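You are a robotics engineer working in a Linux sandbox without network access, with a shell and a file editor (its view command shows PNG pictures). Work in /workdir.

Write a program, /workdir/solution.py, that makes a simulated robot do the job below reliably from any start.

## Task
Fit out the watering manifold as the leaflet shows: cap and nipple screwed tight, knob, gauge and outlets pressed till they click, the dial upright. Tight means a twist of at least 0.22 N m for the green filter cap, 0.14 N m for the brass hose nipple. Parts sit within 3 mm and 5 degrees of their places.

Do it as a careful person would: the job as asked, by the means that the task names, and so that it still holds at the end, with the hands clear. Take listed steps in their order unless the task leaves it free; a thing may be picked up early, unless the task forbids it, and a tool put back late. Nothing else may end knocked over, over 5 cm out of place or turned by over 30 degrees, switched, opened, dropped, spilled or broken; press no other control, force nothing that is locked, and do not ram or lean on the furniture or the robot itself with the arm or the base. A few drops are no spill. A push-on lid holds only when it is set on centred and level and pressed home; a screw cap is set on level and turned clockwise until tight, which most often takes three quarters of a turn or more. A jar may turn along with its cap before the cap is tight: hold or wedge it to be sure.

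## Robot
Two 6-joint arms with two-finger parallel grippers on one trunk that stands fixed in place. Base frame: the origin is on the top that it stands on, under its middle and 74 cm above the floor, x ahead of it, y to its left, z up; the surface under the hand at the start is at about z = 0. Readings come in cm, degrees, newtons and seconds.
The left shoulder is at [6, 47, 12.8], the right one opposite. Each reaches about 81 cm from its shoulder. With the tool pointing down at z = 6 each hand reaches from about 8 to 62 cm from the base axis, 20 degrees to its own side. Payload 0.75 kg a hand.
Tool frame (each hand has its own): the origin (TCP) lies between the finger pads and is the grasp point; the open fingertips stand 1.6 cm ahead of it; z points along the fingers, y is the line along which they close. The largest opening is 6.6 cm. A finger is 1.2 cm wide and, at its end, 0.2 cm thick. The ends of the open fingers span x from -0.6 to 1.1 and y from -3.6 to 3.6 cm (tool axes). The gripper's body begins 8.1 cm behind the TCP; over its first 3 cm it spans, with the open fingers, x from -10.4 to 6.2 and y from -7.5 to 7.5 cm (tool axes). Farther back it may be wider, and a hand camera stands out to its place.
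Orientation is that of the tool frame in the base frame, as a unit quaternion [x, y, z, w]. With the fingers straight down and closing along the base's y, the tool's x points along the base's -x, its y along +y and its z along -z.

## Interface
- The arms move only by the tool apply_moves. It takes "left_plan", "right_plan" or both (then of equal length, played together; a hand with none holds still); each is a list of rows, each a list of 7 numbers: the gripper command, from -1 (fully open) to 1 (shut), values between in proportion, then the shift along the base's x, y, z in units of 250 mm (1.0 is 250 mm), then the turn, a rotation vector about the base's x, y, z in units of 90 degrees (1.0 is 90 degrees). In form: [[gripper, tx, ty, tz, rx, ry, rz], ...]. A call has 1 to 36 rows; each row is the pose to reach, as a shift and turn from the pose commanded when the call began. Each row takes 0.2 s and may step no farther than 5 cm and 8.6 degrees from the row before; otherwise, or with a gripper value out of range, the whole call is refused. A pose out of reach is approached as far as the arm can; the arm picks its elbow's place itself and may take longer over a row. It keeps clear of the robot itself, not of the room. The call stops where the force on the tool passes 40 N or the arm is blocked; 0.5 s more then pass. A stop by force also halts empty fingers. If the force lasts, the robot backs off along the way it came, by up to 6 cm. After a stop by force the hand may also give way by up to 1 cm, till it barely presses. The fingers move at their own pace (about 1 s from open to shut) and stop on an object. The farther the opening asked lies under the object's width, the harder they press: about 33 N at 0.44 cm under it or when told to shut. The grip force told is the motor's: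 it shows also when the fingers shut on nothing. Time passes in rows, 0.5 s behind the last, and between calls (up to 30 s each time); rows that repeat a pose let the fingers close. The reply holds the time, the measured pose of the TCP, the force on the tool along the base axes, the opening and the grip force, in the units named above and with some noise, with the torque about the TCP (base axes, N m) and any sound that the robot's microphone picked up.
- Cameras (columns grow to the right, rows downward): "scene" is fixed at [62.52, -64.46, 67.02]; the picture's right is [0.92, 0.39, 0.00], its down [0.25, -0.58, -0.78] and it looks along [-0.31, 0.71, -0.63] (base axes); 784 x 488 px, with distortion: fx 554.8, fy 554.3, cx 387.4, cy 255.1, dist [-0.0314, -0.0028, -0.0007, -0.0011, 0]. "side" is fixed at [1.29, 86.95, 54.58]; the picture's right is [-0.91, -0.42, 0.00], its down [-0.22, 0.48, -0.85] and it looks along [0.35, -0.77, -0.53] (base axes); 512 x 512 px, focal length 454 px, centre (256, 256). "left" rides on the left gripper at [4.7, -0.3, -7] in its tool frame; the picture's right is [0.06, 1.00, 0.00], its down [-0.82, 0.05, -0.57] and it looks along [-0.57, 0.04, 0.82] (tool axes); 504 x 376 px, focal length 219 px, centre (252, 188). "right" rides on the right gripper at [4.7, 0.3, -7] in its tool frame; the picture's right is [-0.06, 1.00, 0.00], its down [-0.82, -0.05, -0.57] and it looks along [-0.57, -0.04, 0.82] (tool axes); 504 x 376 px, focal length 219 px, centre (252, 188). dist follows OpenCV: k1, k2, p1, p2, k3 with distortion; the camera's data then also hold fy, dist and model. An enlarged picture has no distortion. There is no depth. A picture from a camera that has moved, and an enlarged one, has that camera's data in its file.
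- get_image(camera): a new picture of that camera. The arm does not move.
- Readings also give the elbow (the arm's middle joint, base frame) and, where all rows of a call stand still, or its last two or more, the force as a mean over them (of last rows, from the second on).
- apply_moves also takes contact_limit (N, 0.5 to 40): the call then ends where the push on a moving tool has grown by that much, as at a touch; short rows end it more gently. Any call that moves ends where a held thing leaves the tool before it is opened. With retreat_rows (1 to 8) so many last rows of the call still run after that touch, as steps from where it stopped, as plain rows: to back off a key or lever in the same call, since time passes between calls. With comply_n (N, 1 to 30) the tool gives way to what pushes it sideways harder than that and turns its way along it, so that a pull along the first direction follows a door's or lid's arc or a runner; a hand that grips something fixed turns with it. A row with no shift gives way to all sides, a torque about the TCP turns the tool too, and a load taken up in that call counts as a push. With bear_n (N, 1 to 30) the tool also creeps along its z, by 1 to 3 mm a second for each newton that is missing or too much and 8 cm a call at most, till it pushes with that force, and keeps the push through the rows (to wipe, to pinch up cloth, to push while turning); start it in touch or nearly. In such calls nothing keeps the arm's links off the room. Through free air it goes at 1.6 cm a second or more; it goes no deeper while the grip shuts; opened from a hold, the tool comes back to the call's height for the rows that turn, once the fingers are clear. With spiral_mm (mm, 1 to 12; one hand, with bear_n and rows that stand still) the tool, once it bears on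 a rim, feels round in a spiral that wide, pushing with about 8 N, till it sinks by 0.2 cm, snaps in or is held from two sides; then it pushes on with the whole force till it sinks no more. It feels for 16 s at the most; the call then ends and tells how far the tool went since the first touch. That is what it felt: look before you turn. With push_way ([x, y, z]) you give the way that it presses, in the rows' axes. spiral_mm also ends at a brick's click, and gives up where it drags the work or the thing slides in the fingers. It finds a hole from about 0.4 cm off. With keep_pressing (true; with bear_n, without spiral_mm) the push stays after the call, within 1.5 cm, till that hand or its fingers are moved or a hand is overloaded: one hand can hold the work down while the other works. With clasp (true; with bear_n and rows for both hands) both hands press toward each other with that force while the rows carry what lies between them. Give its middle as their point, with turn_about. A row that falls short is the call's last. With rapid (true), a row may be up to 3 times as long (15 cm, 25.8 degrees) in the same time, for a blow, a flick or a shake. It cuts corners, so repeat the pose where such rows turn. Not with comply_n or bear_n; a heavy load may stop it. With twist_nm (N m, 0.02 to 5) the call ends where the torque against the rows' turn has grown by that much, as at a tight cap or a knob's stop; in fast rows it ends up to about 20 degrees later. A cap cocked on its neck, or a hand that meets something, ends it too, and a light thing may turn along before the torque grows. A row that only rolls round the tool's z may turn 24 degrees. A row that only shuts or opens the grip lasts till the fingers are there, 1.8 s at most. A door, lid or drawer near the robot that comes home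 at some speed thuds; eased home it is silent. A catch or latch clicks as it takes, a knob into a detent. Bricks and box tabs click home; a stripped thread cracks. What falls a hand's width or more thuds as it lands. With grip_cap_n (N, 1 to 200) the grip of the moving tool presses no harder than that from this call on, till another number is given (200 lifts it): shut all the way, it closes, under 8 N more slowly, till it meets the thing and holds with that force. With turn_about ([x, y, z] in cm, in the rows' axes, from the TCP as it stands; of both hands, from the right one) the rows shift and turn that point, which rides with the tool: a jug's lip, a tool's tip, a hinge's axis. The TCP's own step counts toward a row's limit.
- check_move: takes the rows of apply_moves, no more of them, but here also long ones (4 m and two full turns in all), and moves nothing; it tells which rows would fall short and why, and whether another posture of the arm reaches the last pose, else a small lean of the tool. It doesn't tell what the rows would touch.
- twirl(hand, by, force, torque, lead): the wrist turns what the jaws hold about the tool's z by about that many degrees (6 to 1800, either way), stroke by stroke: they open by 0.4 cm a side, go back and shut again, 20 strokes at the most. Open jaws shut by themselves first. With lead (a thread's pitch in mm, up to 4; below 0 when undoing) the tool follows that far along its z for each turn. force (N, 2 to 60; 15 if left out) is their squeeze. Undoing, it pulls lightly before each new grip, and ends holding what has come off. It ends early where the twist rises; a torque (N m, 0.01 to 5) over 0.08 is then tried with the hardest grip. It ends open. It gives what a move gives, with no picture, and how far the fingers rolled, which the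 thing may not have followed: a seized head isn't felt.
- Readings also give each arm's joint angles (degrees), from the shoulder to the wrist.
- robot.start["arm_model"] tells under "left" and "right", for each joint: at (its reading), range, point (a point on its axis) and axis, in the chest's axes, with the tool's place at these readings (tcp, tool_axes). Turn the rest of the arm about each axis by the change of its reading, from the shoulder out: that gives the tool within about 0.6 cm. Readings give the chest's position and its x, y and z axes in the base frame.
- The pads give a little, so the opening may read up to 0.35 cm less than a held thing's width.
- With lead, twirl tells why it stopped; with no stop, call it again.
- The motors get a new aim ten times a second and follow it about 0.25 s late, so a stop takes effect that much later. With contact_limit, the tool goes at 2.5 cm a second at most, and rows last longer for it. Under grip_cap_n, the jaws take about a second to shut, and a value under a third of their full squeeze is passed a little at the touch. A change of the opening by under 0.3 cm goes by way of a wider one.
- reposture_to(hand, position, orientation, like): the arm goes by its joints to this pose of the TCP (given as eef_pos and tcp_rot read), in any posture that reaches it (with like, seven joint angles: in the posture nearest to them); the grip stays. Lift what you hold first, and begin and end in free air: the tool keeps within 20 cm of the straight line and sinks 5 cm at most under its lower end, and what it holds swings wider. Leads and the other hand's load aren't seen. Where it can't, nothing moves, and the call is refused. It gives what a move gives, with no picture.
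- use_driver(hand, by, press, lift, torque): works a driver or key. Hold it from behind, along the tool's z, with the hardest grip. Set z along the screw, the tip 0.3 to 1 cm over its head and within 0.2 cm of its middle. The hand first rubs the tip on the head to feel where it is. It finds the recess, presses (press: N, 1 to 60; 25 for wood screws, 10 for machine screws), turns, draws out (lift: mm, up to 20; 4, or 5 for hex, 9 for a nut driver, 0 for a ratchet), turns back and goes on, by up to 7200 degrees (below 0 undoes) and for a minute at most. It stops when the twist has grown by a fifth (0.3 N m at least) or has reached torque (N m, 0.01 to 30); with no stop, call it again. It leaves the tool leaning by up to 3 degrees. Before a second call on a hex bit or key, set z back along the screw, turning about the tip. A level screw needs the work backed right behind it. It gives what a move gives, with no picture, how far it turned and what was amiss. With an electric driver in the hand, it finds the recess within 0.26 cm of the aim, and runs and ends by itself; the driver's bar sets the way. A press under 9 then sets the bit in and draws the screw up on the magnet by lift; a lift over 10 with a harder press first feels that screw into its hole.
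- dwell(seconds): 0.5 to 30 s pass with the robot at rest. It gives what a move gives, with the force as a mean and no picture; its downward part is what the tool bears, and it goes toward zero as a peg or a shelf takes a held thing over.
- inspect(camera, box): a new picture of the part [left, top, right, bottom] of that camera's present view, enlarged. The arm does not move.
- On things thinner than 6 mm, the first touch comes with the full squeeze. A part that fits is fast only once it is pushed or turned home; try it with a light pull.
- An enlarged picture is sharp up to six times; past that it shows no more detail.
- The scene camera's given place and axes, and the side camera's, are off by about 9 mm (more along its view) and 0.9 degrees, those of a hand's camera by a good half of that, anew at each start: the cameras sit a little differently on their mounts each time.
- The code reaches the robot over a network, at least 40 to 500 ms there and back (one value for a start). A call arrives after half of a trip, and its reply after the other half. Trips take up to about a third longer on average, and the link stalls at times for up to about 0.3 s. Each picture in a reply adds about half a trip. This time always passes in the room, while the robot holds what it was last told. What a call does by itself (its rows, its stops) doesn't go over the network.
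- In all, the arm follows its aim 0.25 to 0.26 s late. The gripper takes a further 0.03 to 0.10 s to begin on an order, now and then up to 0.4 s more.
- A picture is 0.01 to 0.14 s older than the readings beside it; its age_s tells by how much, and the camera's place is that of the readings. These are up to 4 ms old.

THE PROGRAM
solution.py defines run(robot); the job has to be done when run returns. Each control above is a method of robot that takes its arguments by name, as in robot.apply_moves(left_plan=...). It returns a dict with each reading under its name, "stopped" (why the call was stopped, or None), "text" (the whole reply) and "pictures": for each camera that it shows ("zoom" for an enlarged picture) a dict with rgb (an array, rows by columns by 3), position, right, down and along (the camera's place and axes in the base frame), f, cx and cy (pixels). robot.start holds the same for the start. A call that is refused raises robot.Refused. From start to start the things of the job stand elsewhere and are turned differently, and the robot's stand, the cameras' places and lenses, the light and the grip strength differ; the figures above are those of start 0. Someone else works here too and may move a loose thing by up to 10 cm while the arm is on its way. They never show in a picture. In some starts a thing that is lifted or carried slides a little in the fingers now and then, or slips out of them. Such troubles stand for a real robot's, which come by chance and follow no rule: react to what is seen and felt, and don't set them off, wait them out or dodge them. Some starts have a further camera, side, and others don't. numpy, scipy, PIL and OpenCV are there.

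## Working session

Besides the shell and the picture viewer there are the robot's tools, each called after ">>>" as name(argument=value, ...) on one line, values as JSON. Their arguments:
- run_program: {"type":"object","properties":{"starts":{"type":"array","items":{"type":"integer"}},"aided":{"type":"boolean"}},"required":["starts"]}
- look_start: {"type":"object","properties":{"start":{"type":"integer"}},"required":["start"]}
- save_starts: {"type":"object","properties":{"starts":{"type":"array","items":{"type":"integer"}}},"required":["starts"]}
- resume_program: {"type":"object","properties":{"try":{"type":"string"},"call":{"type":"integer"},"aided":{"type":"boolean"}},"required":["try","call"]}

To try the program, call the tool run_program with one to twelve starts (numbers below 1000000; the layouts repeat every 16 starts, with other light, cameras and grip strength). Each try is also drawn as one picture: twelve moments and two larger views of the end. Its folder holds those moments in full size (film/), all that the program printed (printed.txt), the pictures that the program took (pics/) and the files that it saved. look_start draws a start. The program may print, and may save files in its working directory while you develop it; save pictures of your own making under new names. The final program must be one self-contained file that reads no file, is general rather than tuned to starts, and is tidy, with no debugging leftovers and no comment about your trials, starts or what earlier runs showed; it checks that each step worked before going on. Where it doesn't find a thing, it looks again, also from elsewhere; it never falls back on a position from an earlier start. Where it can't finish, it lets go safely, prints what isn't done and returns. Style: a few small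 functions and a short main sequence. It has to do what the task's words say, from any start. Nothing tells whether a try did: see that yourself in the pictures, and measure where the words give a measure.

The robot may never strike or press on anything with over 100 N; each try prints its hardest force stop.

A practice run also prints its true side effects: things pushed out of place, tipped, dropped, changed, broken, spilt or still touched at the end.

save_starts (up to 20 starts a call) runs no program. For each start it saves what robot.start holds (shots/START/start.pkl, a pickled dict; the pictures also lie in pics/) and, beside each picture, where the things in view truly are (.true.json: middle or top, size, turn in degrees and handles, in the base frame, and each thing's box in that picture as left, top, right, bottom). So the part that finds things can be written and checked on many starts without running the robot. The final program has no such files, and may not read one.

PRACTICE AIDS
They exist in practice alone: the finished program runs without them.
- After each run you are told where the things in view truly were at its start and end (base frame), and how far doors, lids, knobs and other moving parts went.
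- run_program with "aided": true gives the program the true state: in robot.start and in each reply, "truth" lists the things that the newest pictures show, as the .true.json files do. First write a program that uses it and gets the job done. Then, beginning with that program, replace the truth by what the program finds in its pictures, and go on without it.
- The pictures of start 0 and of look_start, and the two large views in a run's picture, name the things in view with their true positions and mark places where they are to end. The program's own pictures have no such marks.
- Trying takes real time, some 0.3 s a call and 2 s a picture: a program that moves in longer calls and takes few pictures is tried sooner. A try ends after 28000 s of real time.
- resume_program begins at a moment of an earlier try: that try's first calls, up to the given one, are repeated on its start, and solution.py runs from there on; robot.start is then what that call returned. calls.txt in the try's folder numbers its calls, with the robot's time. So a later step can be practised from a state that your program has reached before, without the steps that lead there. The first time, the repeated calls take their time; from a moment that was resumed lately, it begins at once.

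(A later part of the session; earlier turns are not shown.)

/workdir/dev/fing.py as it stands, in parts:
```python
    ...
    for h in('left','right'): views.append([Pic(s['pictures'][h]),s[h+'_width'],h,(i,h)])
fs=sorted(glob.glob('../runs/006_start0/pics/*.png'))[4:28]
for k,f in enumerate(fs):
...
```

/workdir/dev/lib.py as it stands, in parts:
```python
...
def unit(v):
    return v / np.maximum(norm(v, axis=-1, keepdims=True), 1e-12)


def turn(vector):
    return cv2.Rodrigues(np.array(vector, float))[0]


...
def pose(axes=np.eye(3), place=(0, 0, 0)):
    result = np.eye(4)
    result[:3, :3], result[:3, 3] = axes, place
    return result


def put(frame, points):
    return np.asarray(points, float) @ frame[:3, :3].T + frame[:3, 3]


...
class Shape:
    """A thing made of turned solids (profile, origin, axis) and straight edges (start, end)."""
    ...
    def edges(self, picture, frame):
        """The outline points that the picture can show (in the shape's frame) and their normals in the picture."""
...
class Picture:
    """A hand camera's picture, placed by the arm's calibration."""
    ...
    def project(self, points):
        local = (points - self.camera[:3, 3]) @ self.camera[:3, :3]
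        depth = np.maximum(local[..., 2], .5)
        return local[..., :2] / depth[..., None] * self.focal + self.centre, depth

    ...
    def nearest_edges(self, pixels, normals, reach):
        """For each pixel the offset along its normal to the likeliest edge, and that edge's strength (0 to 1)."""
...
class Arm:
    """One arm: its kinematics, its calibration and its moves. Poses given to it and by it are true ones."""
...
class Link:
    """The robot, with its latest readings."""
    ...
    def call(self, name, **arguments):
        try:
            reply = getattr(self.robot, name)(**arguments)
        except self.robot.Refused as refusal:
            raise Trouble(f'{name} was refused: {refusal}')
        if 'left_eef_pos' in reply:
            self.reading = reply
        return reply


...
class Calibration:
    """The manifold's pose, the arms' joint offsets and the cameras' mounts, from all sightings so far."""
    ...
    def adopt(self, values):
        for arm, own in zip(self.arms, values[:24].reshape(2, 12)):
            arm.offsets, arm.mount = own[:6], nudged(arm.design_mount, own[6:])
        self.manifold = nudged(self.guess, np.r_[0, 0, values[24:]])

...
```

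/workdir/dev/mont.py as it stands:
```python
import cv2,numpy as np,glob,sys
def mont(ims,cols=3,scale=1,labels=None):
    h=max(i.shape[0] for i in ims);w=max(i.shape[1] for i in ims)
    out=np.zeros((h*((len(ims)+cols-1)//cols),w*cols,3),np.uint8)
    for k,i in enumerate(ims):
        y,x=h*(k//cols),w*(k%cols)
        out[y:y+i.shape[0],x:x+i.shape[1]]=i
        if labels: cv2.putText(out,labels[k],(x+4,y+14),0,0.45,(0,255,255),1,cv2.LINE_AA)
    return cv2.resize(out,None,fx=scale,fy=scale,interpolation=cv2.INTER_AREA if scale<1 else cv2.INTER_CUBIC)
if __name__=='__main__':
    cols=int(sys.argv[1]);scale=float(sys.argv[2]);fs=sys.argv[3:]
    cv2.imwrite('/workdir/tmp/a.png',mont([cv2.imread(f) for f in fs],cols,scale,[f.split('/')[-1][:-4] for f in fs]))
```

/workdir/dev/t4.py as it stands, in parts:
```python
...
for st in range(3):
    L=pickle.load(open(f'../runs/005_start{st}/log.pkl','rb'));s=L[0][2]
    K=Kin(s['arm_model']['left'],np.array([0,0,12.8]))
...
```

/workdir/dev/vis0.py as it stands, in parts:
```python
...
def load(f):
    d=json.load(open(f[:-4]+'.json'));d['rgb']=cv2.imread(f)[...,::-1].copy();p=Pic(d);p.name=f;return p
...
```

>>> run_program(starts=[0,1,3,5,10,15], aided=true)

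```text
start 0: the program ran to its end; ended at 124 s after 85 calls; force stops 0; side effects: none; picture: runs/008_start0/film.png
truly, at the start (base frame, cm): yellow filter screen middle [55.2, 41.6, 2.9], turned 117.0 degrees; orange seal ring middle [46.7, 6.3, 0.3], turned -47.0 degrees; green filter cap middle [49.6, 22.1, 2.0], turned -143.0 degrees; brass hose nipple middle [45.3, 30.2, 2.1], turned -180.0 degrees; black tap knob middle [25.1, 47.2, 1.7], turned -12.0 degrees; pressure gauge middle [22.3, 39.6, 2.0], turned 48.0 degrees; white blanking plug middle [24.5, 6.8, 1.5], turned 36.0 degrees; white blanking plug middle [49.8, -1.1, 1.5], turned -78.0 degrees; red dripper middle [33.2, 15.0, 2.9], turned -123.0 degrees; red dripper middle [29.1, -34.9, 2.1], turned -47.0 degrees; red dripper middle [17.1, -5.9, 2.1], turned -129.0 degrees; blue mister middle [37.2, -25.4, 4.2], turned -92.0 degrees; blue mister middle [42.6, -20.0, 4.2], turned -92.0 degrees; blue mister middle [42.4, -25.6, 4.2], turned -92.0 degrees; outlet block middle [34.7, -22.5, 0.9], turned -92.0 degrees; fitting block middle [41.5, 39.5, 0.9], turned -90.0 degrees
truly, at the end (base frame, cm): yellow filter screen middle [55.2, 41.6, 2.9], turned 117.0 degrees; orange seal ring middle [46.7, 6.3, 0.3], turned -47.0 degrees; green filter cap middle [49.6, 22.1, 2.0], turned -143.0 degrees; brass hose nipple middle [45.3, 30.2, 2.1], turned -180.0 degrees; black tap knob middle [25.1, 47.2, 1.7], turned -12.0 degrees; pressure gauge middle [22.3, 39.6, 2.0], turned 48.0 degrees; white blanking plug middle [24.5, 6.8, 1.5], turned 36.0 degrees; white blanking plug middle [49.8, -1.1, 1.5], turned -78.0 degrees; red dripper middle [33.2, 15.0, 2.9], turned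 -123.0 degrees; red dripper middle [29.1, -34.9, 2.1], turned -47.0 degrees; red dripper middle [17.1, -5.9, 2.1], turned -129.0 degrees; blue mister middle [37.2, -25.4, 4.2], turned -92.0 degrees; blue mister middle [42.6, -20.0, 4.2], turned -92.0 degrees; blue mister middle [42.4, -25.6, 4.2], turned -92.0 degrees; eye nut middle [26.5, -48.5, 1.8], turned 0.0 degrees; eye nut middle [26.5, -41.5, 1.8], turned 0.0 degrees
left first 0.73 [37.34  8.22 -0.25] 3.8
0 0.74 [-0.15 -0.1  -0.44] [0.17 0.17 0.12] 1.6
0 0.76 [-0.01  0.02 -0.21] [-0.16 -0.38  0.11] 1.4
0 0.7 [-0.2  -0.66 -0.08] [ 0.17  0.1  -0.04] 1.5
0 0.7 [-0.07  0.07 -0.  ] [-0.09 -0.   -0.02] 1.5
0 0.78 [-0.13  0.22 -0.14] [-0.02 -0.05  0.02] 1.2
0 0.74 [ 0.16  0.04 -0.1 ] [-0.03  0.03 -0.09] 1.2
right first 0.71 [37.77  9.65 -0.54] 2.2
8 0.68 [-0.67  0.48 -0.93] [ 0.14 -0.19  0.  ] 2.0
0 0.74 [-0.18  0.16  0.12] [-0.03  0.19  0.01] 1.6
10 0.69 [-0.13  0.   -0.09] [-0.03 -0.01 -0.1 ] 1.8
9 0.71 [-0.21 -0.44  0.01] [ 0.03 -0.05  0.05] 1.4
6 0.63 [-0.07  0.15 -0.1 ] [ 0.01  0.04 -0.02] 1.5
5 0.69 [-0.36 -0.19 -0.05] [ 0.08 -0.1  -0.07] 1.5
[-0.05 -0.01  0.05  0.55  0.36  1.62 -0.29 -0.42  0.06] [ 1.23 -0.05 -0.37] 
 [-0.14 -0.32  0.22  0.5  -0.73 -4.13 -0.01 -0.25 -0.09] [ 0.59 -0.65 -0.4 ] [36.54  9.1   0.  ] [0.75 0.28 0.85 0.39 0.32 0.48 0.45 0.46 0.44 0.41 0.53 0.84 0.41 0.57]
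calls 86 real 210 cpu 27

start 1: the program ran to its end; ended at 136 s after 85 calls; force stops 0; side effects: none; picture: runs/008_start1/film.png
truly, at the start (base frame, cm): yellow filter screen middle [18.5, 14.7, 2.9], turned -159.0 degrees; orange seal ring middle [49.7, 12.4, 0.3], turned 99.0 degrees; green filter cap middle [32.3, 19.3, 2.8], turned -173.0 degrees; brass hose nipple middle [23.9, 34.1, 2.1], turned 64.0 degrees; black tap knob middle [50.6, 5.2, 1.7], turned -145.0 degrees; pressure gauge middle [55.6, 30.6, 2.0], turned -37.0 degrees; white blanking plug middle [20.8, -10.0, 1.5], turned -124.0 degrees; white blanking plug middle [45.4, 6.4, 1.5], turned 133.0 degrees; red dripper middle [36.0, -8.4, 2.9], turned -32.0 degrees; red dripper middle [26.3, -18.3, 2.1], turned 23.0 degrees; red dripper middle [23.3, -5.4, 2.1], turned -4.0 degrees; blue mister middle [40.5, -32.0, 4.2], turned -89.0 degrees; blue mister middle [45.6, -26.3, 4.2], turned -89.0 degrees; blue mister middle [45.7, -31.9, 4.2], turned -89.0 degrees; outlet block middle [37.9, -29.2, 0.9], turned -89.0 degrees; eye nut middle [26.5, -46.5, 1.8], turned 0.0 degrees
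truly, at the end (base frame, cm): yellow filter screen middle [18.5, 14.7, 2.9], turned -159.0 degrees; orange seal ring middle [49.7, 12.4, 0.3], turned 99.0 degrees; green filter cap middle [32.3, 19.3, 2.8], turned -173.0 degrees; brass hose nipple middle [23.9, 34.1, 2.1], turned 64.0 degrees; black tap knob middle [50.6, 5.2, 1.7], turned -145.0 degrees; pressure gauge middle [55.6, 30.6, 2.0], turned -37.0 degrees; white blanking plug middle [20.8, -10.0, 1.5], turned -124.0 degrees; white blanking plug middle [45.4, 6.4, 1.5], turned 133.0 degrees; red dripper middle [36.0, -8.4, 2.9], turned -32.0 degrees; red dripper middle [26.3, -18.3, 2.1], turned 23.0 degrees; red dripper middle [23.3, -5.4, 2.1], turned -4.0 degrees; blue mister middle [40.5, -32.0, 4.2], turned -89.0 degrees; blue mister middle [45.6, -26.3, 4.2], turned -89.0 degrees; blue mister middle [45.7, -31.9, 4.2], turned -89.0 degrees; eye nut middle [26.5, -53.5, 1.8], turned 0.0 degrees; eye nut middle [26.5, -46.5, 1.8], turned 0.0 degrees
left first 0.54 [36.42  4.06  0.56] 3.7
0 0.59 [ 0.22 -0.08  0.04] [-0.16  0.02  0.14] 1.7
0 0.62 [ 0.06  0.65 -0.34] [-0.1   0.82 -0.11] 1.5
0 0.64 [-0.07 -0.46 -0.04] [-0.    0.03  0.01] 1.4
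0 0.65 [-0.02  0.15  0.02] [-0.08 -0.05  0.06] 1.4
0 0.62 [0.02 0.3  0.1 ] [-0.06  0.03 -0.01] 1.1
0 0.69 [ 0.02 -0.01 -0.09] [ 0.05 -0.01  0.02] 1.2
right first 0.71 [37.15  3.74  0.95] 2.1
3 0.68 [-0.5   1.29 -0.26] [-0.14 -0.21  0.59] 2.2
0 0.68 [0.44 0.72 0.48] [-0.01 -0.12 -0.23] 1.7
5 0.7 [ 0.48  0.62 -0.01] [0.01 0.01 0.03] 1.6
5 0.69 [-0.21 -0.    0.05] [-0.04 -0.02 -0.06] 1.6
2 0.72 [-0.22  0.17 -0.12] [-0.03  0.07 -0.03] 1.6
1 0.7 [-0.3  -0.08  0.04] [ 0.01 -0.01 -0.11] 1.6
[ 0.76 -0.22 -0.09 -1.55  0.7   1.13  0.66 -0.12  0.02] [-0.53  0.27  0.93] 
 [-0.16 -0.12  0.23  0.93 -0.48 -2.52  0.21 -0.2  -0.11] [0.29 0.18 0.82] [36.43  4.11  0.14] [1.24 0.54 0.47 0.42 0.55 0.58 0.41 0.78 1.04 0.85 0.85 0.43 0.63 0.56]
calls 86 real 226 cpu 28

start 3: the program ran to its end; ended at 20 s after 16 calls; force stops 0; side effects: none; picture: runs/008_start3/film.png
truly, at the start (base frame, cm): yellow filter screen middle [20.6, -5.7, 2.9], turned 82.0 degrees; orange seal ring middle [22.5, 35.8, 0.3], turned -98.0 degrees; green filter cap middle [13.3, 21.9, 2.0], turned -56.0 degrees; brass hose nipple middle [44.0, -6.8, 2.1], turned 97.0 degrees; black tap knob middle [35.1, 1.2, 2.5], turned 22.0 degrees; pressure gauge middle [51.3, 43.9, 2.0], turned 161.0 degrees; white blanking plug middle [21.6, -1.6, 1.5], turned -23.0 degrees; white blanking plug middle [16.9, -32.2, 1.5], turned 11.0 degrees; red dripper middle [30.5, -23.6, 2.1], turned -61.0 degrees; red dripper middle [12.3, -23.7, 2.1], turned -147.0 degrees; red dripper middle [13.1, 0.0, 2.1], turned -132.0 degrees; blue mister middle [42.3, -36.8, 4.2], turned -69.0 degrees; blue mister middle [45.2, -29.7, 4.2], turned -69.0 degrees; blue mister middle [47.2, -35.0, 4.2], turned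 -69.0 degrees; outlet block middle [38.9, -35.1, 0.9], turned -69.0 degrees; fitting block middle [36.5, 29.5, 0.9], turned -90.0 degrees
truly, at the end (base frame, cm): yellow filter screen middle [20.6, -5.7, 2.9], turned 82.0 degrees; orange seal ring middle [22.5, 35.8, 0.3], turned -98.0 degrees; green filter cap middle [13.3, 21.9, 2.0], turned -56.0 degrees; brass hose nipple middle [44.0, -6.8, 2.1], turned 97.0 degrees; black tap knob middle [35.1, 1.2, 2.5], turned 22.0 degrees; pressure gauge middle [51.3, 43.9, 2.0], turned 161.0 degrees; white blanking plug middle [21.6, -1.6, 1.5], turned -23.0 degrees; white blanking plug middle [16.9, -32.2, 1.5], turned 11.0 degrees; red dripper middle [30.5, -23.6, 2.1], turned -61.0 degrees; red dripper middle [12.3, -23.7, 2.1], turned -147.0 degrees; red dripper middle [13.1, 0.0, 2.1], turned -132.0 degrees; blue mister middle [42.3, -36.8, 4.2], turned -69.0 degrees; blue mister middle [45.2, -29.7, 4.2], turned -69.0 degrees; blue mister middle [47.2, -35.0, 4.2], turned -69.0 degrees; manifold leaflet middle [58.0, -0.9, 13.3], turned -93.0 degrees; eye nut middle [21.5, -51.5, 1.8], turned 0.0 degrees
left first 0.21 [45.83 -0.41  0.25] 3.8
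Traceback (most recent call last):
  File "solution.py", line 541, in run
    _run(robot)
    ~~~~^^^^^^^
  File "solution.py", line 501, in run
    target = put(cal.manifold, (0, y * s, 4))
  File "solution.py", line 77, in put
    return np.asarray(points, float) @ frame[:3, :3].T + frame[:3, 3]
                                       ~~~~~^^^^^^^^
TypeError: 'NoneType' object is not subscriptable

calls 17 real 36 cpu 5

start 5: the program ran to its end; ended at 115 s after 85 calls; force stops 0; side effects: none; picture: runs/008_start5/film.png
truly, at the start (base frame, cm): yellow filter screen middle [45.9, 17.3, 2.9], turned -140.0 degrees; orange seal ring middle [23.8, 22.4, 0.3], turned 10.0 degrees; green filter cap middle [47.9, 41.2, 2.8], turned -163.0 degrees; brass hose nipple middle [53.9, 46.7, 2.1], turned -97.0 degrees; black tap knob middle [17.6, 34.0, 1.7], turned -16.0 degrees; pressure gauge middle [21.3, 10.5, 2.0], turned -75.0 degrees; white blanking plug middle [24.0, 2.3, 1.5], turned -98.0 degrees; white blanking plug middle [50.9, -1.3, 1.5], turned -38.0 degrees; red dripper middle [23.0, -1.9, 2.1], turned 25.0 degrees; red dripper middle [36.2, -8.6, 2.1], turned -147.0 degrees; red dripper middle [50.9, -25.5, 2.1], turned -146.0 degrees; blue mister middle [40.1, -18.8, 4.2], turned -90.0 degrees; blue mister middle [45.3, -13.2, 4.2], turned -90.0 degrees; blue mister middle [45.3, -18.8, 4.2], turned -90.0 degrees; outlet block middle [37.5, -16.0, 0.9], turned -90.0 degrees; fitting block middle [38.1, 48.3, 0.9], turned -76.0 degrees
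truly, at the end (base frame, cm): yellow filter screen middle [45.9, 17.3, 2.9], turned -140.0 degrees; orange seal ring middle [23.8, 22.4, 0.3], turned 10.0 degrees; green filter cap middle [47.9, 41.2, 2.8], turned -163.0 degrees; brass hose nipple middle [53.9, 46.7, 2.1], turned -97.0 degrees; black tap knob middle [17.6, 34.0, 1.7], turned -16.0 degrees; pressure gauge middle [21.3, 10.5, 2.0], turned -75.0 degrees; white blanking plug middle [24.0, 2.3, 1.5], turned -98.0 degrees; white blanking plug middle [50.9, -1.3, 1.5], turned -38.0 degrees; red dripper middle [23.0, -1.9, 2.1], turned 25.0 degrees; red dripper middle [36.2, -8.6, 2.1], turned -147.0 degrees; red dripper middle [50.9, -25.5, 2.1], turned -146.0 degrees; blue mister middle [40.1, -18.8, 4.2], turned -90.0 degrees; blue mister middle [45.3, -13.2, 4.2], turned -90.0 degrees; blue mister middle [45.3, -18.8, 4.2], turned -90.0 degrees; eye nut middle [26.5, -43.5, 1.8], turned 0.0 degrees; fitting block middle [38.1, 48.3, 0.9], turned -76.0 degrees
left first 0.77 [35.52 12.95  0.1 ] 3.7
0 0.75 [-1.58  1.55  0.51] [ 0.04  0.15 -0.02] 1.7
0 0.76 [0.16 0.04 0.01] [-0.09  0.11  0.  ] 1.5
0 0.72 [-0.25 -0.78 -0.11] [ 0.07  0.01 -0.11] 1.5
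0 0.73 [ 0.16 -0.15 -0.07] [-0.01  0.05 -0.11] 1.3
0 0.74 [-0.12  0.34  0.  ] [-0.03 -0.08  0.03] 1.1
0 0.79 [ 0.01  0.27 -0.13] [-0.04 -0.05 -0.05] 1.2
right first 0.68 [34.18 13.46  0.07] 1.8
14 0.67 [ 1.   -0.01  1.22] [-0.67  0.47  0.11] 1.9
2 0.73 [ 0.03 -0.58 -0.11] [-0.18 -0.06  0.22] 1.7
14 0.64 [ 0.11 -0.59  0.06] [-0.06 -0.25  0.02] 2.1
13 0.64 [-0.24 -0.25  0.05] [ 0.07 -0.05 -0.07] 1.6
11 0.58 [0.32 0.47 0.  ] [-0.02  0.04  0.11] 1.3
9 0.68 [-0.31  0.23 -0.01] [ 0.08 -0.1  -0.13] 1.4
[-1.08  0.3  -0.11  2.63  0.74  1.16  0.01 -0.65  0.04] [0.4  0.1  0.34] 
 [ 0.44  0.14 -0.13 -1.12  0.23  3.92 -0.52 -0.33  0.11] [-0.37  0.21  0.27] [36.18 14.22 -0.1 ] [0.37 0.53 1.05 0.59 1.04 0.55 0.69 0.85 1.02 0.42 0.55 0.71 0.54 0.65]
calls 86 real 209 cpu 27

start 10: the program ran to its end; ended at 118 s after 85 calls; force stops 0; side effects: none; picture: runs/008_start10/film.png
truly, at the start (base frame, cm): yellow filter screen middle [7.4, 34.3, 2.9], turned 67.0 degrees; orange seal ring middle [30.6, 25.8, 0.3], turned -29.0 degrees; green filter cap middle [21.4, 4.5, 2.0], turned -167.0 degrees; brass hose nipple middle [58.9, 31.2, 1.3], turned 16.0 degrees; black tap knob middle [16.3, 15.1, 1.7], turned -164.0 degrees; pressure gauge middle [34.9, 12.2, 2.8], turned -116.0 degrees; white blanking plug middle [20.3, -19.0, 1.5], turned -121.0 degrees; white blanking plug middle [10.9, -29.4, 1.5], turned -27.0 degrees; red dripper middle [31.1, -18.1, 2.9], turned 30.0 degrees; red dripper middle [51.9, -34.6, 2.1], turned 172.0 degrees; red dripper middle [32.0, -49.8, 2.1], turned 153.0 degrees; blue mister middle [36.9, -35.9, 4.2], turned -83.0 degrees; blue mister middle [41.4, -29.7, 4.2], turned -83.0 degrees; blue mister middle [42.0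, -35.3, 4.2], turned -83.0 degrees; outlet block middle [34.0, -33.4, 0.9], turned -83.0 degrees; manifold leaflet middle [58.1, -5.0, 13.3], turned -91.0 degrees
truly, at the end (base frame, cm): yellow filter screen middle [7.4, 34.3, 2.9], turned 67.0 degrees; orange seal ring middle [30.6, 25.8, 0.3], turned -29.0 degrees; green filter cap middle [21.4, 4.5, 2.0], turned -167.0 degrees; brass hose nipple middle [58.9, 31.2, 1.3], turned 16.0 degrees; black tap knob middle [16.3, 15.1, 1.7], turned -164.0 degrees; pressure gauge middle [34.9, 12.2, 2.8], turned -116.0 degrees; white blanking plug middle [20.3, -19.0, 1.5], turned -121.0 degrees; white blanking plug middle [10.9, -29.4, 1.5], turned -27.0 degrees; red dripper middle [31.1, -18.1, 2.9], turned 30.0 degrees; red dripper middle [51.9, -34.6, 2.1], turned 172.0 degrees; red dripper middle [32.0, -49.8, 2.1], turned 153.0 degrees; blue mister middle [36.9, -35.9, 4.2], turned -83.0 degrees; blue mister middle [41.4, -29.7, 4.2], turned -83.0 degrees; blue mister middle [42.0, -35.3, 4.2], turned -83.0 degrees; eye nut middle [21.5, -56.5, 1.8], turned 0.0 degrees; dark slat middle [28.0, -60.5, 0.8], turned -92.0 degrees
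left first 0.53 [31.39 -6.41 -0.24] 3.8
4 0.74 [-1.59  1.95  0.08] [-0.33  0.07 -0.48] 1.6
0 0.73 [-0.95  1.95  0.28] [-0.19  0.04  0.02] 1.5
4 0.72 [-0.47  1.35 -0.28] [ 0.15 -0.    0.17] 1.6
3 0.78 [ 0.03  0.24 -0.12] [ 0.02 -0.02  0.  ] 1.3
1 0.72 [-0.16  0.23 -0.09] [ 0.01 -0.05  0.07] 1.2
0 0.73 [ 0.18  0.21 -0.02] [-0.05 -0.06  0.02] 1.3
right first 0.84 [31.37 -5.42 -0.91] 1.4
0 0.73 [-0.57  0.01 -0.02] [-0.08 -0.12  0.41] 2.0
0 0.78 [-0.38 -0.15  0.  ] [0.07 0.01 0.11] 1.8
0 0.72 [ 0.   -0.05 -0.08] [-0.1  -0.02 -0.08] 2.0
0 0.69 [-0.01 -0.22 -0.04] [ 0.05  0.01 -0.05] 1.7
0 0.8 [-0.46  0.01 -0.08] [-0.02  0.05 -0.06] 1.6
0 0.7 [-0.24 -0.2  -0.04] [ 0.05 -0.06 -0.01] 1.7
[-0.31 -0.01  0.05  1.19  0.99  0.88  0.14  0.25  0.03] [-0.37  0.03 -0.21] 
 [-0.06 -0.31  0.36  0.44 -0.44 -1.21 -0.36 -0.22 -0.04] [-0.06 -0.06  0.65] [31.39 -5.83  0.01] [5.67 0.67 1.12 0.71 0.43 0.43 0.37 0.77 0.25 0.69 0.42 0.46 0.61 0.46]
calls 86 real 219 cpu 28

start 15: the program ran to its end; ended at 126 s after 85 calls; force stops 0; side effects: none; picture: runs/008_start15/film.png
truly, at the start (base frame, cm): yellow filter screen middle [24.7, 15.3, 2.9], turned 164.0 degrees; orange seal ring middle [60.5, 43.3, 0.3], turned -162.0 degrees; green filter cap middle [49.8, 29.1, 2.0], turned -29.0 degrees; brass hose nipple middle [20.1, 39.1, 2.1], turned -92.0 degrees; black tap knob middle [32.2, 55.8, 1.7], turned -108.0 degrees; pressure gauge middle [47.1, 14.0, 2.0], turned 2.0 degrees; white blanking plug middle [27.2, -15.7, 1.5], turned -101.0 degrees; white blanking plug middle [12.2, -16.2, 1.5], turned -109.0 degrees; red dripper middle [23.9, 9.4, 2.1], turned 25.0 degrees; red dripper middle [41.9, -2.9, 2.9], turned 146.0 degrees; red dripper middle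 [22.7, -2.0, 2.1], turned -59.0 degrees; blue mister middle [43.8, -19.7, 4.2], turned -90.0 degrees; blue mister middle [49.0, -14.1, 4.2], turned -90.0 degrees; blue mister middle [49.0, -19.7, 4.2], turned -90.0 degrees; outlet block middle [41.2, -16.9, 0.9], turned -90.0 degrees; fitting block middle [41.5, 44.5, 0.9], turned -90.0 degrees
truly, at the end (base frame, cm): yellow filter screen middle [24.7, 15.3, 2.9], turned 164.0 degrees; orange seal ring middle [60.5, 43.3, 0.3], turned -162.0 degrees; green filter cap middle [49.8, 29.1, 2.0], turned -29.0 degrees; brass hose nipple middle [20.1, 39.1, 2.1], turned -92.0 degrees; black tap knob middle [32.2, 55.8, 1.7], turned -108.0 degrees; pressure gauge middle [47.1, 14.0, 2.0], turned 2.0 degrees; white blanking plug middle [27.2, -15.7, 1.5], turned -101.0 degrees; white blanking plug middle [12.2, -16.2, 1.5], turned -109.0 degrees; red dripper middle [23.9, 9.4, 2.1], turned 25.0 degrees; red dripper middle [41.9, -2.9, 2.9], turned 146.0 degrees; red dripper middle [22.7, -2.0, 2.1], turned -59.0 degrees; blue mister middle [43.8, -19.7, 4.2], turned -90.0 degrees; blue mister middle [49.0, -14.1, 4.2], turned -90.0 degrees; blue mister middle [49.0, -19.7, 4.2], turned -90.0 degrees; eye nut middle [26.5, -43.5, 1.8], turned 0.0 degrees; slat basket floor middle [36.5, -60.0, 4.9], turned -90.0 degrees
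left first 0.64 [36.6  12.23 -1.14] 3.8
0 0.7 [-1.53  0.02  0.08] [-0.25 -0.02  0.28] 1.7
0 0.72 [-0.41 -0.18 -0.2 ] [-0.49 -0.43  0.17] 1.5
0 0.66 [-0.09 -0.35 -0.06] [ 0.06  0.06 -0.15] 1.5
0 0.7 [ 0.04 -0.05 -0.08] [-0.04  0.03 -0.08] 1.4
0 0.71 [-0.02  0.16  0.03] [-0.01 -0.07 -0.  ] 1.2
0 0.71 [ 0.18  0.07 -0.1 ] [ 0.01 -0.01 -0.07] 1.2
right first 0.67 [35.58 13.7  -0.01] 1.8
13 0.66 [ 0.52  1.11 -0.03] [-0.05  0.02 -0.34] 1.9
1 0.69 [0.2  0.26 0.11] [-0.05 -0.14 -0.15] 1.6
14 0.66 [ 0.33  0.   -0.03] [-0.06 -0.12 -0.01] 2.0
13 0.67 [-0.23  0.02  0.06] [ 0.    0.01 -0.05] 1.4
11 0.69 [ 0.02  0.5  -0.1 ] [ 0.    0.01 -0.03] 1.4
9 0.68 [-0.49  0.31  0.04] [ 0.02 -0.07 -0.19] 1.6
[ 0.06  0.1   0.19  1.3   1.99 -0.67  0.02 -0.05 -0.05] [ 0.18  0.24 -1.09] 
 [ 0.79  0.02  0.03 -0.8  -0.13  1.54  0.23 -0.07  0.03] [-0.03  0.4  -0.09] [35.87 14.34 -0.08] [1.1  0.29 1.04 0.6  0.65 0.21 0.41 0.52 0.76 0.32 0.51 0.26 0.4  0.72]
calls 86 real 219 cpu 27
```

```bash
cd /workdir; ls runs/008_start10/pics | grep png | tr '\n' ' '; python3 dev/mont.py 3 1 runs/008_start3/pics/015_left.png runs/008_start10/pics/016_left.png runs/008_start1/pics/016_left.png 2>&1 | tail -1; ls runs/008_start3/pics
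```

```text
000_left.png 000_right.png 000_scene.png 000_side.png 006_zoom.png 009_zoom.png 013_zoom.png 016_zoom.png 018_left.png 021_left.png 023_left.png 026_left.png 028_left.png 031_left.png 033_left.png 036_left.png 038_left.png 040_left.png 043_left.png 045_left.png 047_left.png 050_left.png 056_zoom.png 059_zoom.png 062_zoom.png 066_zoom.png 068_right.png 071_right.png 073_right.png 076_right.png 078_right.png 081_right.png 083_right.png 086_right.png 088_right.png 090_right.png 092_right.png 095_right.png 097_right.png 099_right.png AttributeError: 'NoneType' object has no attribute 'shape'
000_left.json
000_left.png
000_right.json
000_right.png
000_scene.json
000_scene.png
000_side.json
000_side.png
006_zoom.json
006_zoom.png
009_zoom.json
009_zoom.png
013_zoom.json
013_zoom.png
016_zoom.json
016_zoom.png
019_left.json
019_left.png
```

```bash
cd /workdir; python3 dev/mont.py 4 .8 runs/008_start3/pics/019_left.png runs/008_start10/pics/{018,021,023,026,028,031,033,036,038,040,043,045,047,050}_left.png runs/008_start10/pics/009_zoom.png
```

```text
(no output)
```

View /workdir/tmp/a.png

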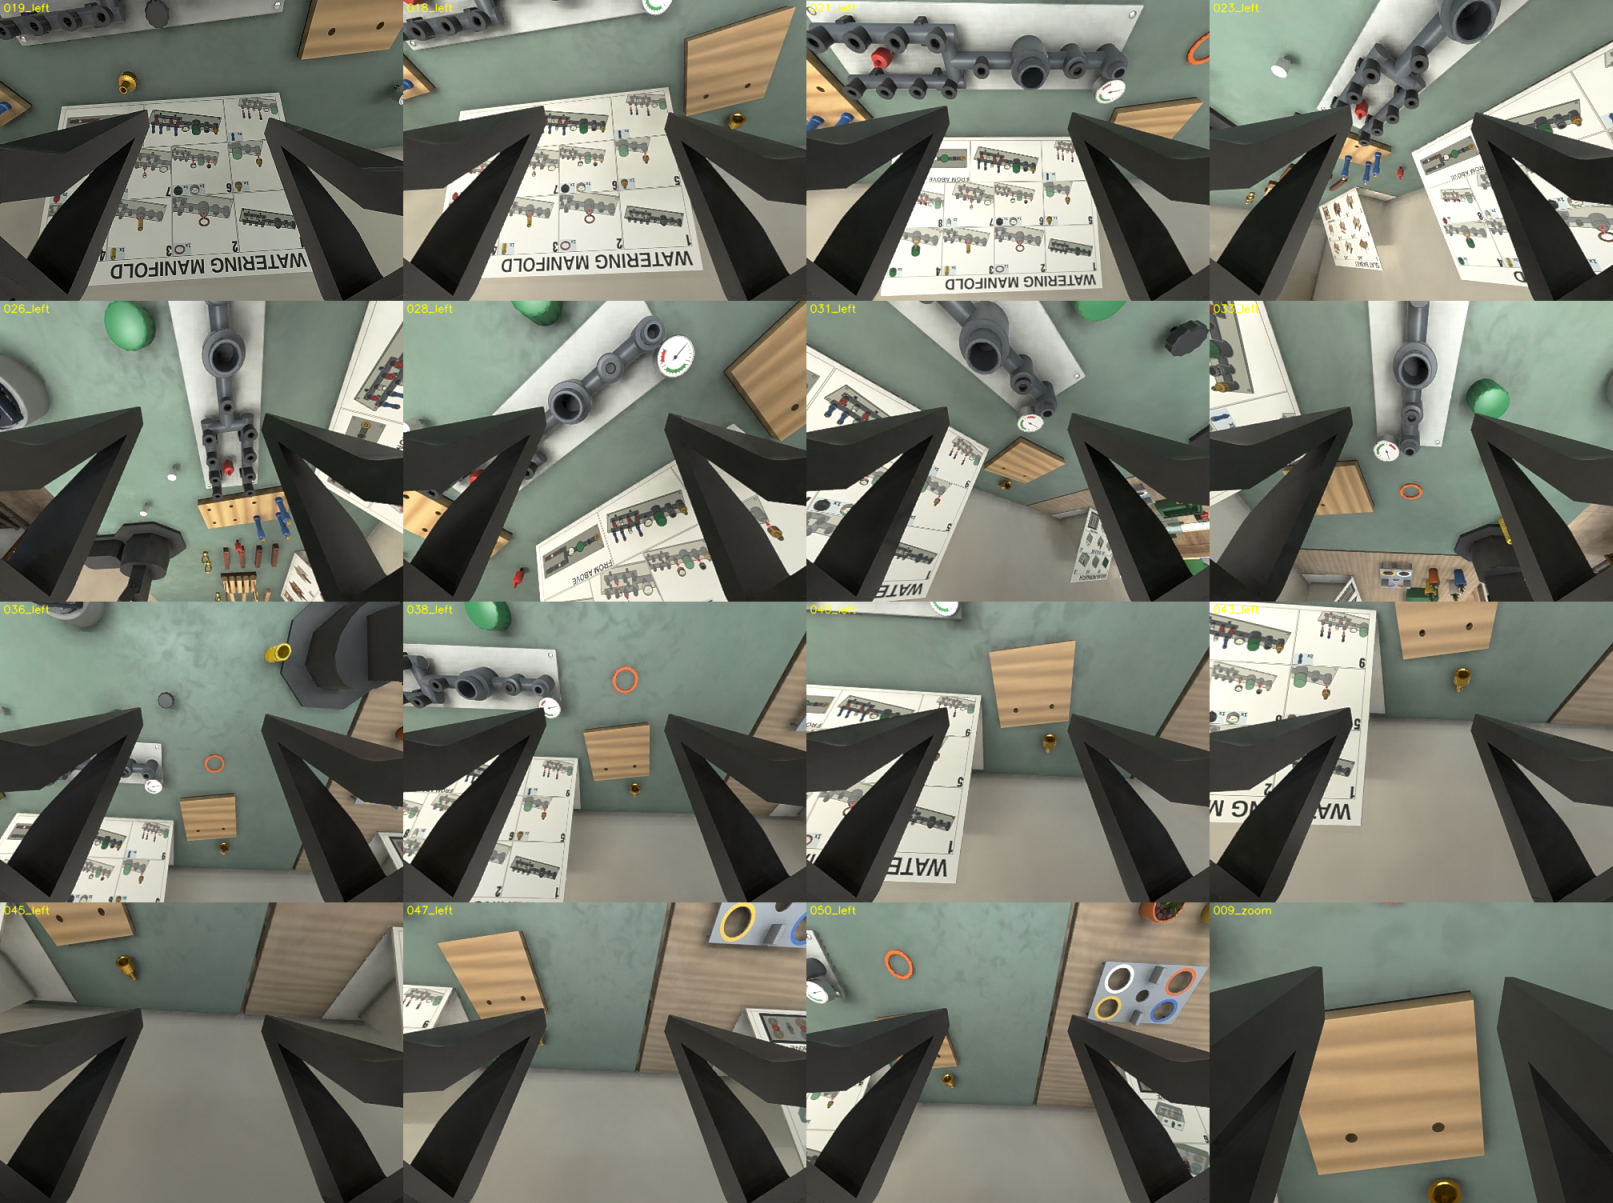

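```bash
cd /workdir/dev; cat > replay.py <<'E'
import os;os.environ['OMP_NUM_THREADS']='1'
from lib import *
import pickle,json,glob,time
from mont import mont
np.set_printoptions(precision=2,suppress=True,linewidth=200)
class Run:
    """pictures of an earlier try, placed by its last calibration"""
    def __init__(s,d):
        s.d=d=d if '/' in d else '/workdir/runs/'+d
        s.L=pickle.load(open(d+'/log.pkl','rb'));fs=sorted(f for f in glob.glob(d+'/pics/*.png') if '/000_' not in f)
        class R: pass
        r=R();r.start=dict(s.L[0][2]);r.start['pictures']={c:dict(p,rgb=np.zeros((376,504,3),np.uint8)) for c,p in s.L[0][3].items()}
        s.link=Link(r);s.arms=[Arm(s.link,'left'),Arm(s.link,'right')];s.cal=Calibration(s.arms)
        if os.path.exists(d+'/cal.pkl'):
            s.cal.guess,s.cal.values=pickle.load(open(d+'/cal.pkl','rb'));s.cal.adopt(s.cal.values)
        s.items=[];read=r.start;k=0
        for n,(name,kw,rep,pics) in enumerate(s.L[1:]):
            if 'left_eef_pos' in rep: read=rep
            for c,p in pics.items():
                s.items.append((fs[k] if k<len(fs) else None,kw.get('camera'),c,p,read,rep.get('truth'),n+1));k+=1
    def pic(s,i):
        f,cam,c,p,read,truth,n=s.items[i];s.link.reading=read
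        P=Picture(dict(p,rgb=cv2.imread(f)[...,::-1].copy()),s.arms[cam=='right']);P.file=f;P.truth=truth;P.kind=c;P.call=n;return P
    def find(s,num): return s.pic([i for i,t in enumerate(s.items) if f'/{num:03d}_' in t[0]][0])
def draw(pic,items,z=2,mask=False):
    im=cv2.resize(pic.rgb[...,::-1],None,fx=z,fy=z,interpolation=cv2.INTER_CUBIC)
    for shape,W in items:
        for u in pic.project(put(W,shape.edges(pic,W)[0]))[0]: cv2.circle(im,tuple(np.round(((u+.5)*z-.5)*16).astype(int)),10,(255,0,255),-1,cv2.LINE_AA,4)
    if mask: cv2.polylines(im,[c*z for c in cv2.findContours(pic.covered,cv2.RETR_LIST,cv2.CHAIN_APPROX_SIMPLE)[0]],True,(0,255,255))
    return im
def show(ims,cols=3,scale=1,labels=None): cv2.imwrite('/workdir/tmp/a.png',mont(ims,cols,scale,labels))
E
cat > t7.py <<'E'
from replay import *
par=np.array([.465,1.55,.2,1.33,2.18,-.533,1.55,-1.69,.41,0.,0.]);n=len(par)
def lines(p,w):
    xa,za,dy2,xc,dyc,xb,zb,xd,dyd,dya,dyb=p;L=[]
    for s in(-1,1):
        f=lambda x,y,z:np.array([x,s*(w/2+y),z])
        A,A2,C,B,D=f(xa,dya,za),f(xa,dy2,za),f(xc,dyc,-3.2),f(xb,dya,zb),f(xd,dyd,-5)
        L+=[(A2,C),(A,B),(B,D)]
    return L
V=[];C=[]
for st in (0,1,5,10,15):
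    R=Run(f'008_start{st}')
    for a in range(2):
        ps=[R.pic(i) for i,t in enumerate(R.items) if t[1]==R.arms[a].name][:6]
        for p in ps: p.covered[:]=0;p.camera=p.arm.mount;V.append((p,len(C)))
        C.append(R.arms[a].mount)
x=np.r_[par,np.zeros(6*len(C))]
def cam(x,k): e=x[n+6*k:][:6];return pose(turn(e[:3]),e[3:])@C[k]
for reach in(.3,.2,.15,.1,.05,.03):
    obs=[]
    for p,k in V:
        p.camera=cam(x,k);o=[]
        for j,(a,b) in enumerate(lines(x[:n],p.width)):
            P=a+(b-a)*np.linspace(.03,(.45,.9,.5)[j%3],14)[:,None];uv=p.project(P)[0];nn=np.tile(unit(uv[-1]-uv[0])[::-1]*[1,-1],(14,1))
            off,wt=p.nearest_edges(uv,nn,max(1.5,reach*p.focal/9));ok=(wt>.5)&(uv>4).all(1)&(uv<[500,372]).all(1);o.append((uv+off[:,None]*nn)[ok])
        obs.append(o)
    def res(x):
        Rr=[]
        for (p,k),o in zip(V,obs):
            p.camera=cam(x,k);U=p.project(np.array(lines(x[:n],p.width)))[0]
            for (a,b),u in zip(U,o): Rr.append((u-a)@(unit(b-a)[::-1]*[1,-1]))
        return np.r_[np.concatenate(Rr),(x[n:].reshape(-1,6)/[.001,.001,.005,.03,.03,.06]).ravel()*.5,(x[:n]-par)*.3]
    r=least_squares(res,x,loss='soft_l1',f_scale=1,max_nfev=6,x_scale=np.r_[np.ones(n)*.1,np.tile([.01]*3+[.1]*3,len(C))]);x=r.x
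    print(reach,np.median(np.abs(r.fun)).round(2),x[:n].round(3))
print(x[n:].reshape(-1,6)*[57.3,57.3,57.3,1,1,1])
ims=[]
for p,k in [V[i] for i in (0,3,4,25,38,52)]:
    p.camera=cam(x,k);ims.append(draw(p,[(Shape([],lines(x[:n],p.width),.05),np.eye(4))],1))
show(ims)
E
python3 t7.py
```

```text
0.3 1.3 [ 0.59  1.8   0.08  1.18  2.05 -0.24  1.49 -1.82  0.43  0.01 -0.  ]
0.2 0.57 [ 1.17  1.65 -0.41  0.96  1.67 -0.16  1.57 -2.2   0.57 -0.02  0.  ]
0.15 0.36 [ 1.03  1.6  -0.17  1.62  0.76 -0.11  1.61 -2.45  0.64 -0.01  0.  ]
0.1 0.32 [ 1.    1.6  -0.11  1.65  0.68 -0.11  1.62 -2.46  0.65 -0.01 -0.  ]
0.05 0.29 [ 0.96  1.6  -0.07  1.72  0.6  -0.11  1.62 -2.45  0.64 -0.01 -0.  ]
0.03 0.28 [ 0.94  1.6  -0.05  1.75  0.57 -0.11  1.62 -2.44  0.64 -0.01  0.  ]
[[ 0.07  0.02  0.01  0.06  0.1  -0.05]
 [-0.29 -0.04 -0.46  0.02  0.05  0.04]
 [-0.02 -0.4  -0.09 -0.07 -0.03  0.1 ]
 [-0.19  0.08 -0.23 -0.08 -0.05  0.  ]
 [ 0.22 -0.02  0.05 -0.03 -0.08 -0.04]
 [-0.15 -0.1  -0.25  0.05 -0.14 -0.  ]
 [-0.15  0.05  0.18  0.07  0.03 -0.  ]
 [-0.04 -0.   -0.15  0.02  0.03  0.04]
 [ 0.09  0.09  0.48 -0.09 -0.05 -0.03]
 [-0.09  0.04 -0.42  0.   -0.08 -0.05]]
```

View /workdir/tmp/a.png

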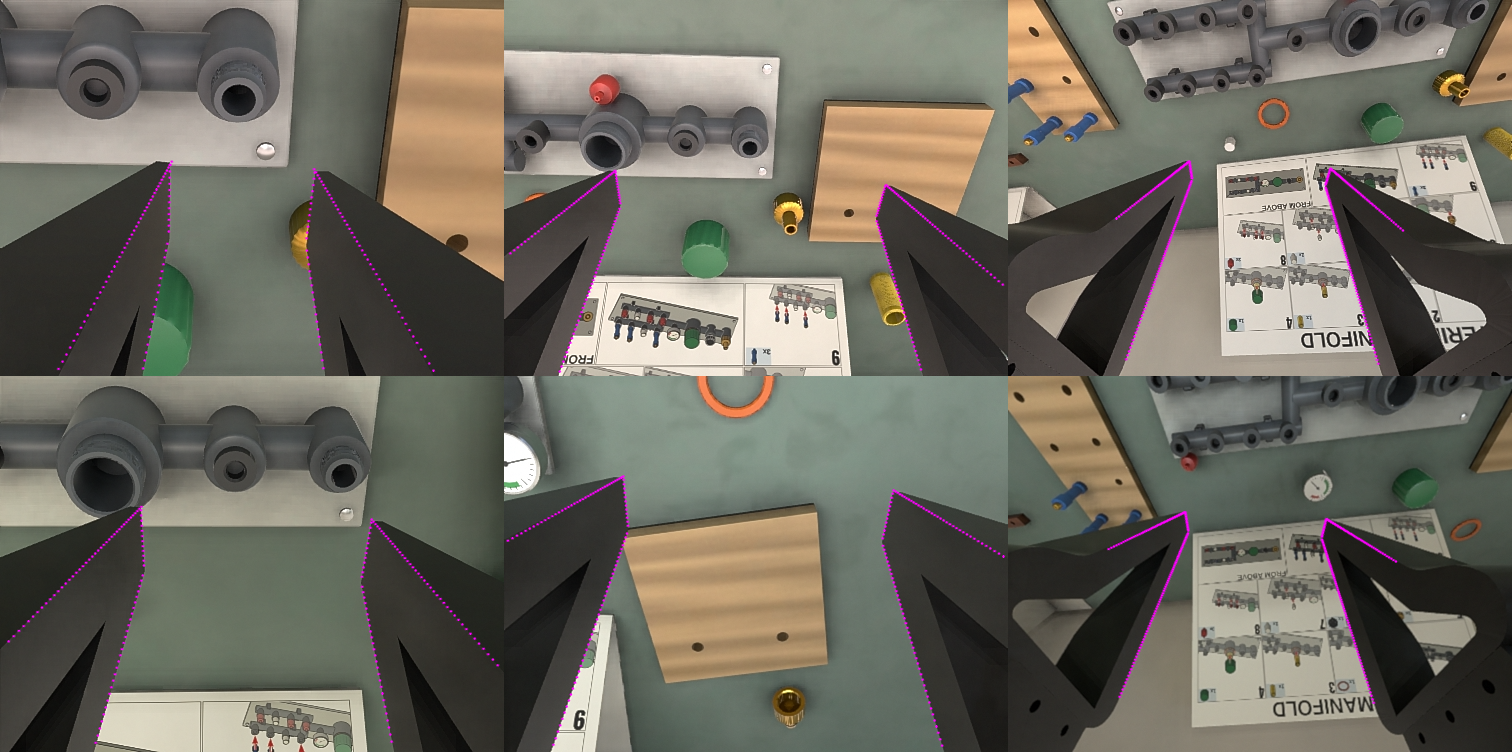

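```bash
cd /workdir/dev; sed -i 's/^par=np.array(\[.*\]);n=len(par)/par=np.array([1.0,1.6,.2,1.6,2.3,-.11,1.6,-2.44,.64,0.,0.]);n=len(par)/; s/for reach in(.3,.2/for reach in(.2,.2/' t7.py; python3 t7.py
```

```text
0.2 0.45 [ 0.89  1.59  0.14  1.79  2.39 -0.11  1.62 -2.44  0.63 -0.02  0.  ]
0.2 0.26 [ 0.89  1.61  0.15  1.84  2.32 -0.11  1.62 -2.44  0.64 -0.01 -0.  ]
0.15 0.22 [ 0.89  1.61  0.15  1.84  2.32 -0.11  1.62 -2.44  0.64 -0.01  0.  ]
0.1 0.22 [ 0.89  1.61  0.15  1.84  2.32 -0.11  1.62 -2.44  0.64 -0.01 -0.  ]
0.05 0.22 [ 0.89  1.61  0.15  1.84  2.32 -0.11  1.62 -2.44  0.64 -0.01  0.  ]
0.03 0.22 [ 0.89  1.61  0.15  1.84  2.32 -0.11  1.62 -2.44  0.64 -0.01  0.  ]
[[-0.03  0.05 -0.19  0.06  0.09 -0.04]
 [-0.09 -0.05 -0.14  0.03  0.05  0.04]
 [-0.08 -0.11 -0.22 -0.06 -0.03  0.1 ]
 [-0.08  0.17 -0.05 -0.08 -0.04  0.  ]
 [ 0.    0.06 -0.2  -0.03 -0.09 -0.04]
 [-0.02 -0.06  0.01  0.06 -0.13 -0.  ]
 [-0.19  0.05  0.12  0.07  0.03 -0.  ]
 [ 0.01  0.   -0.01  0.02  0.03  0.04]
 [-0.02 -0.05  0.38 -0.1  -0.05 -0.04]
 [ 0.03 -0.02 -0.27 -0.   -0.07 -0.05]]
```

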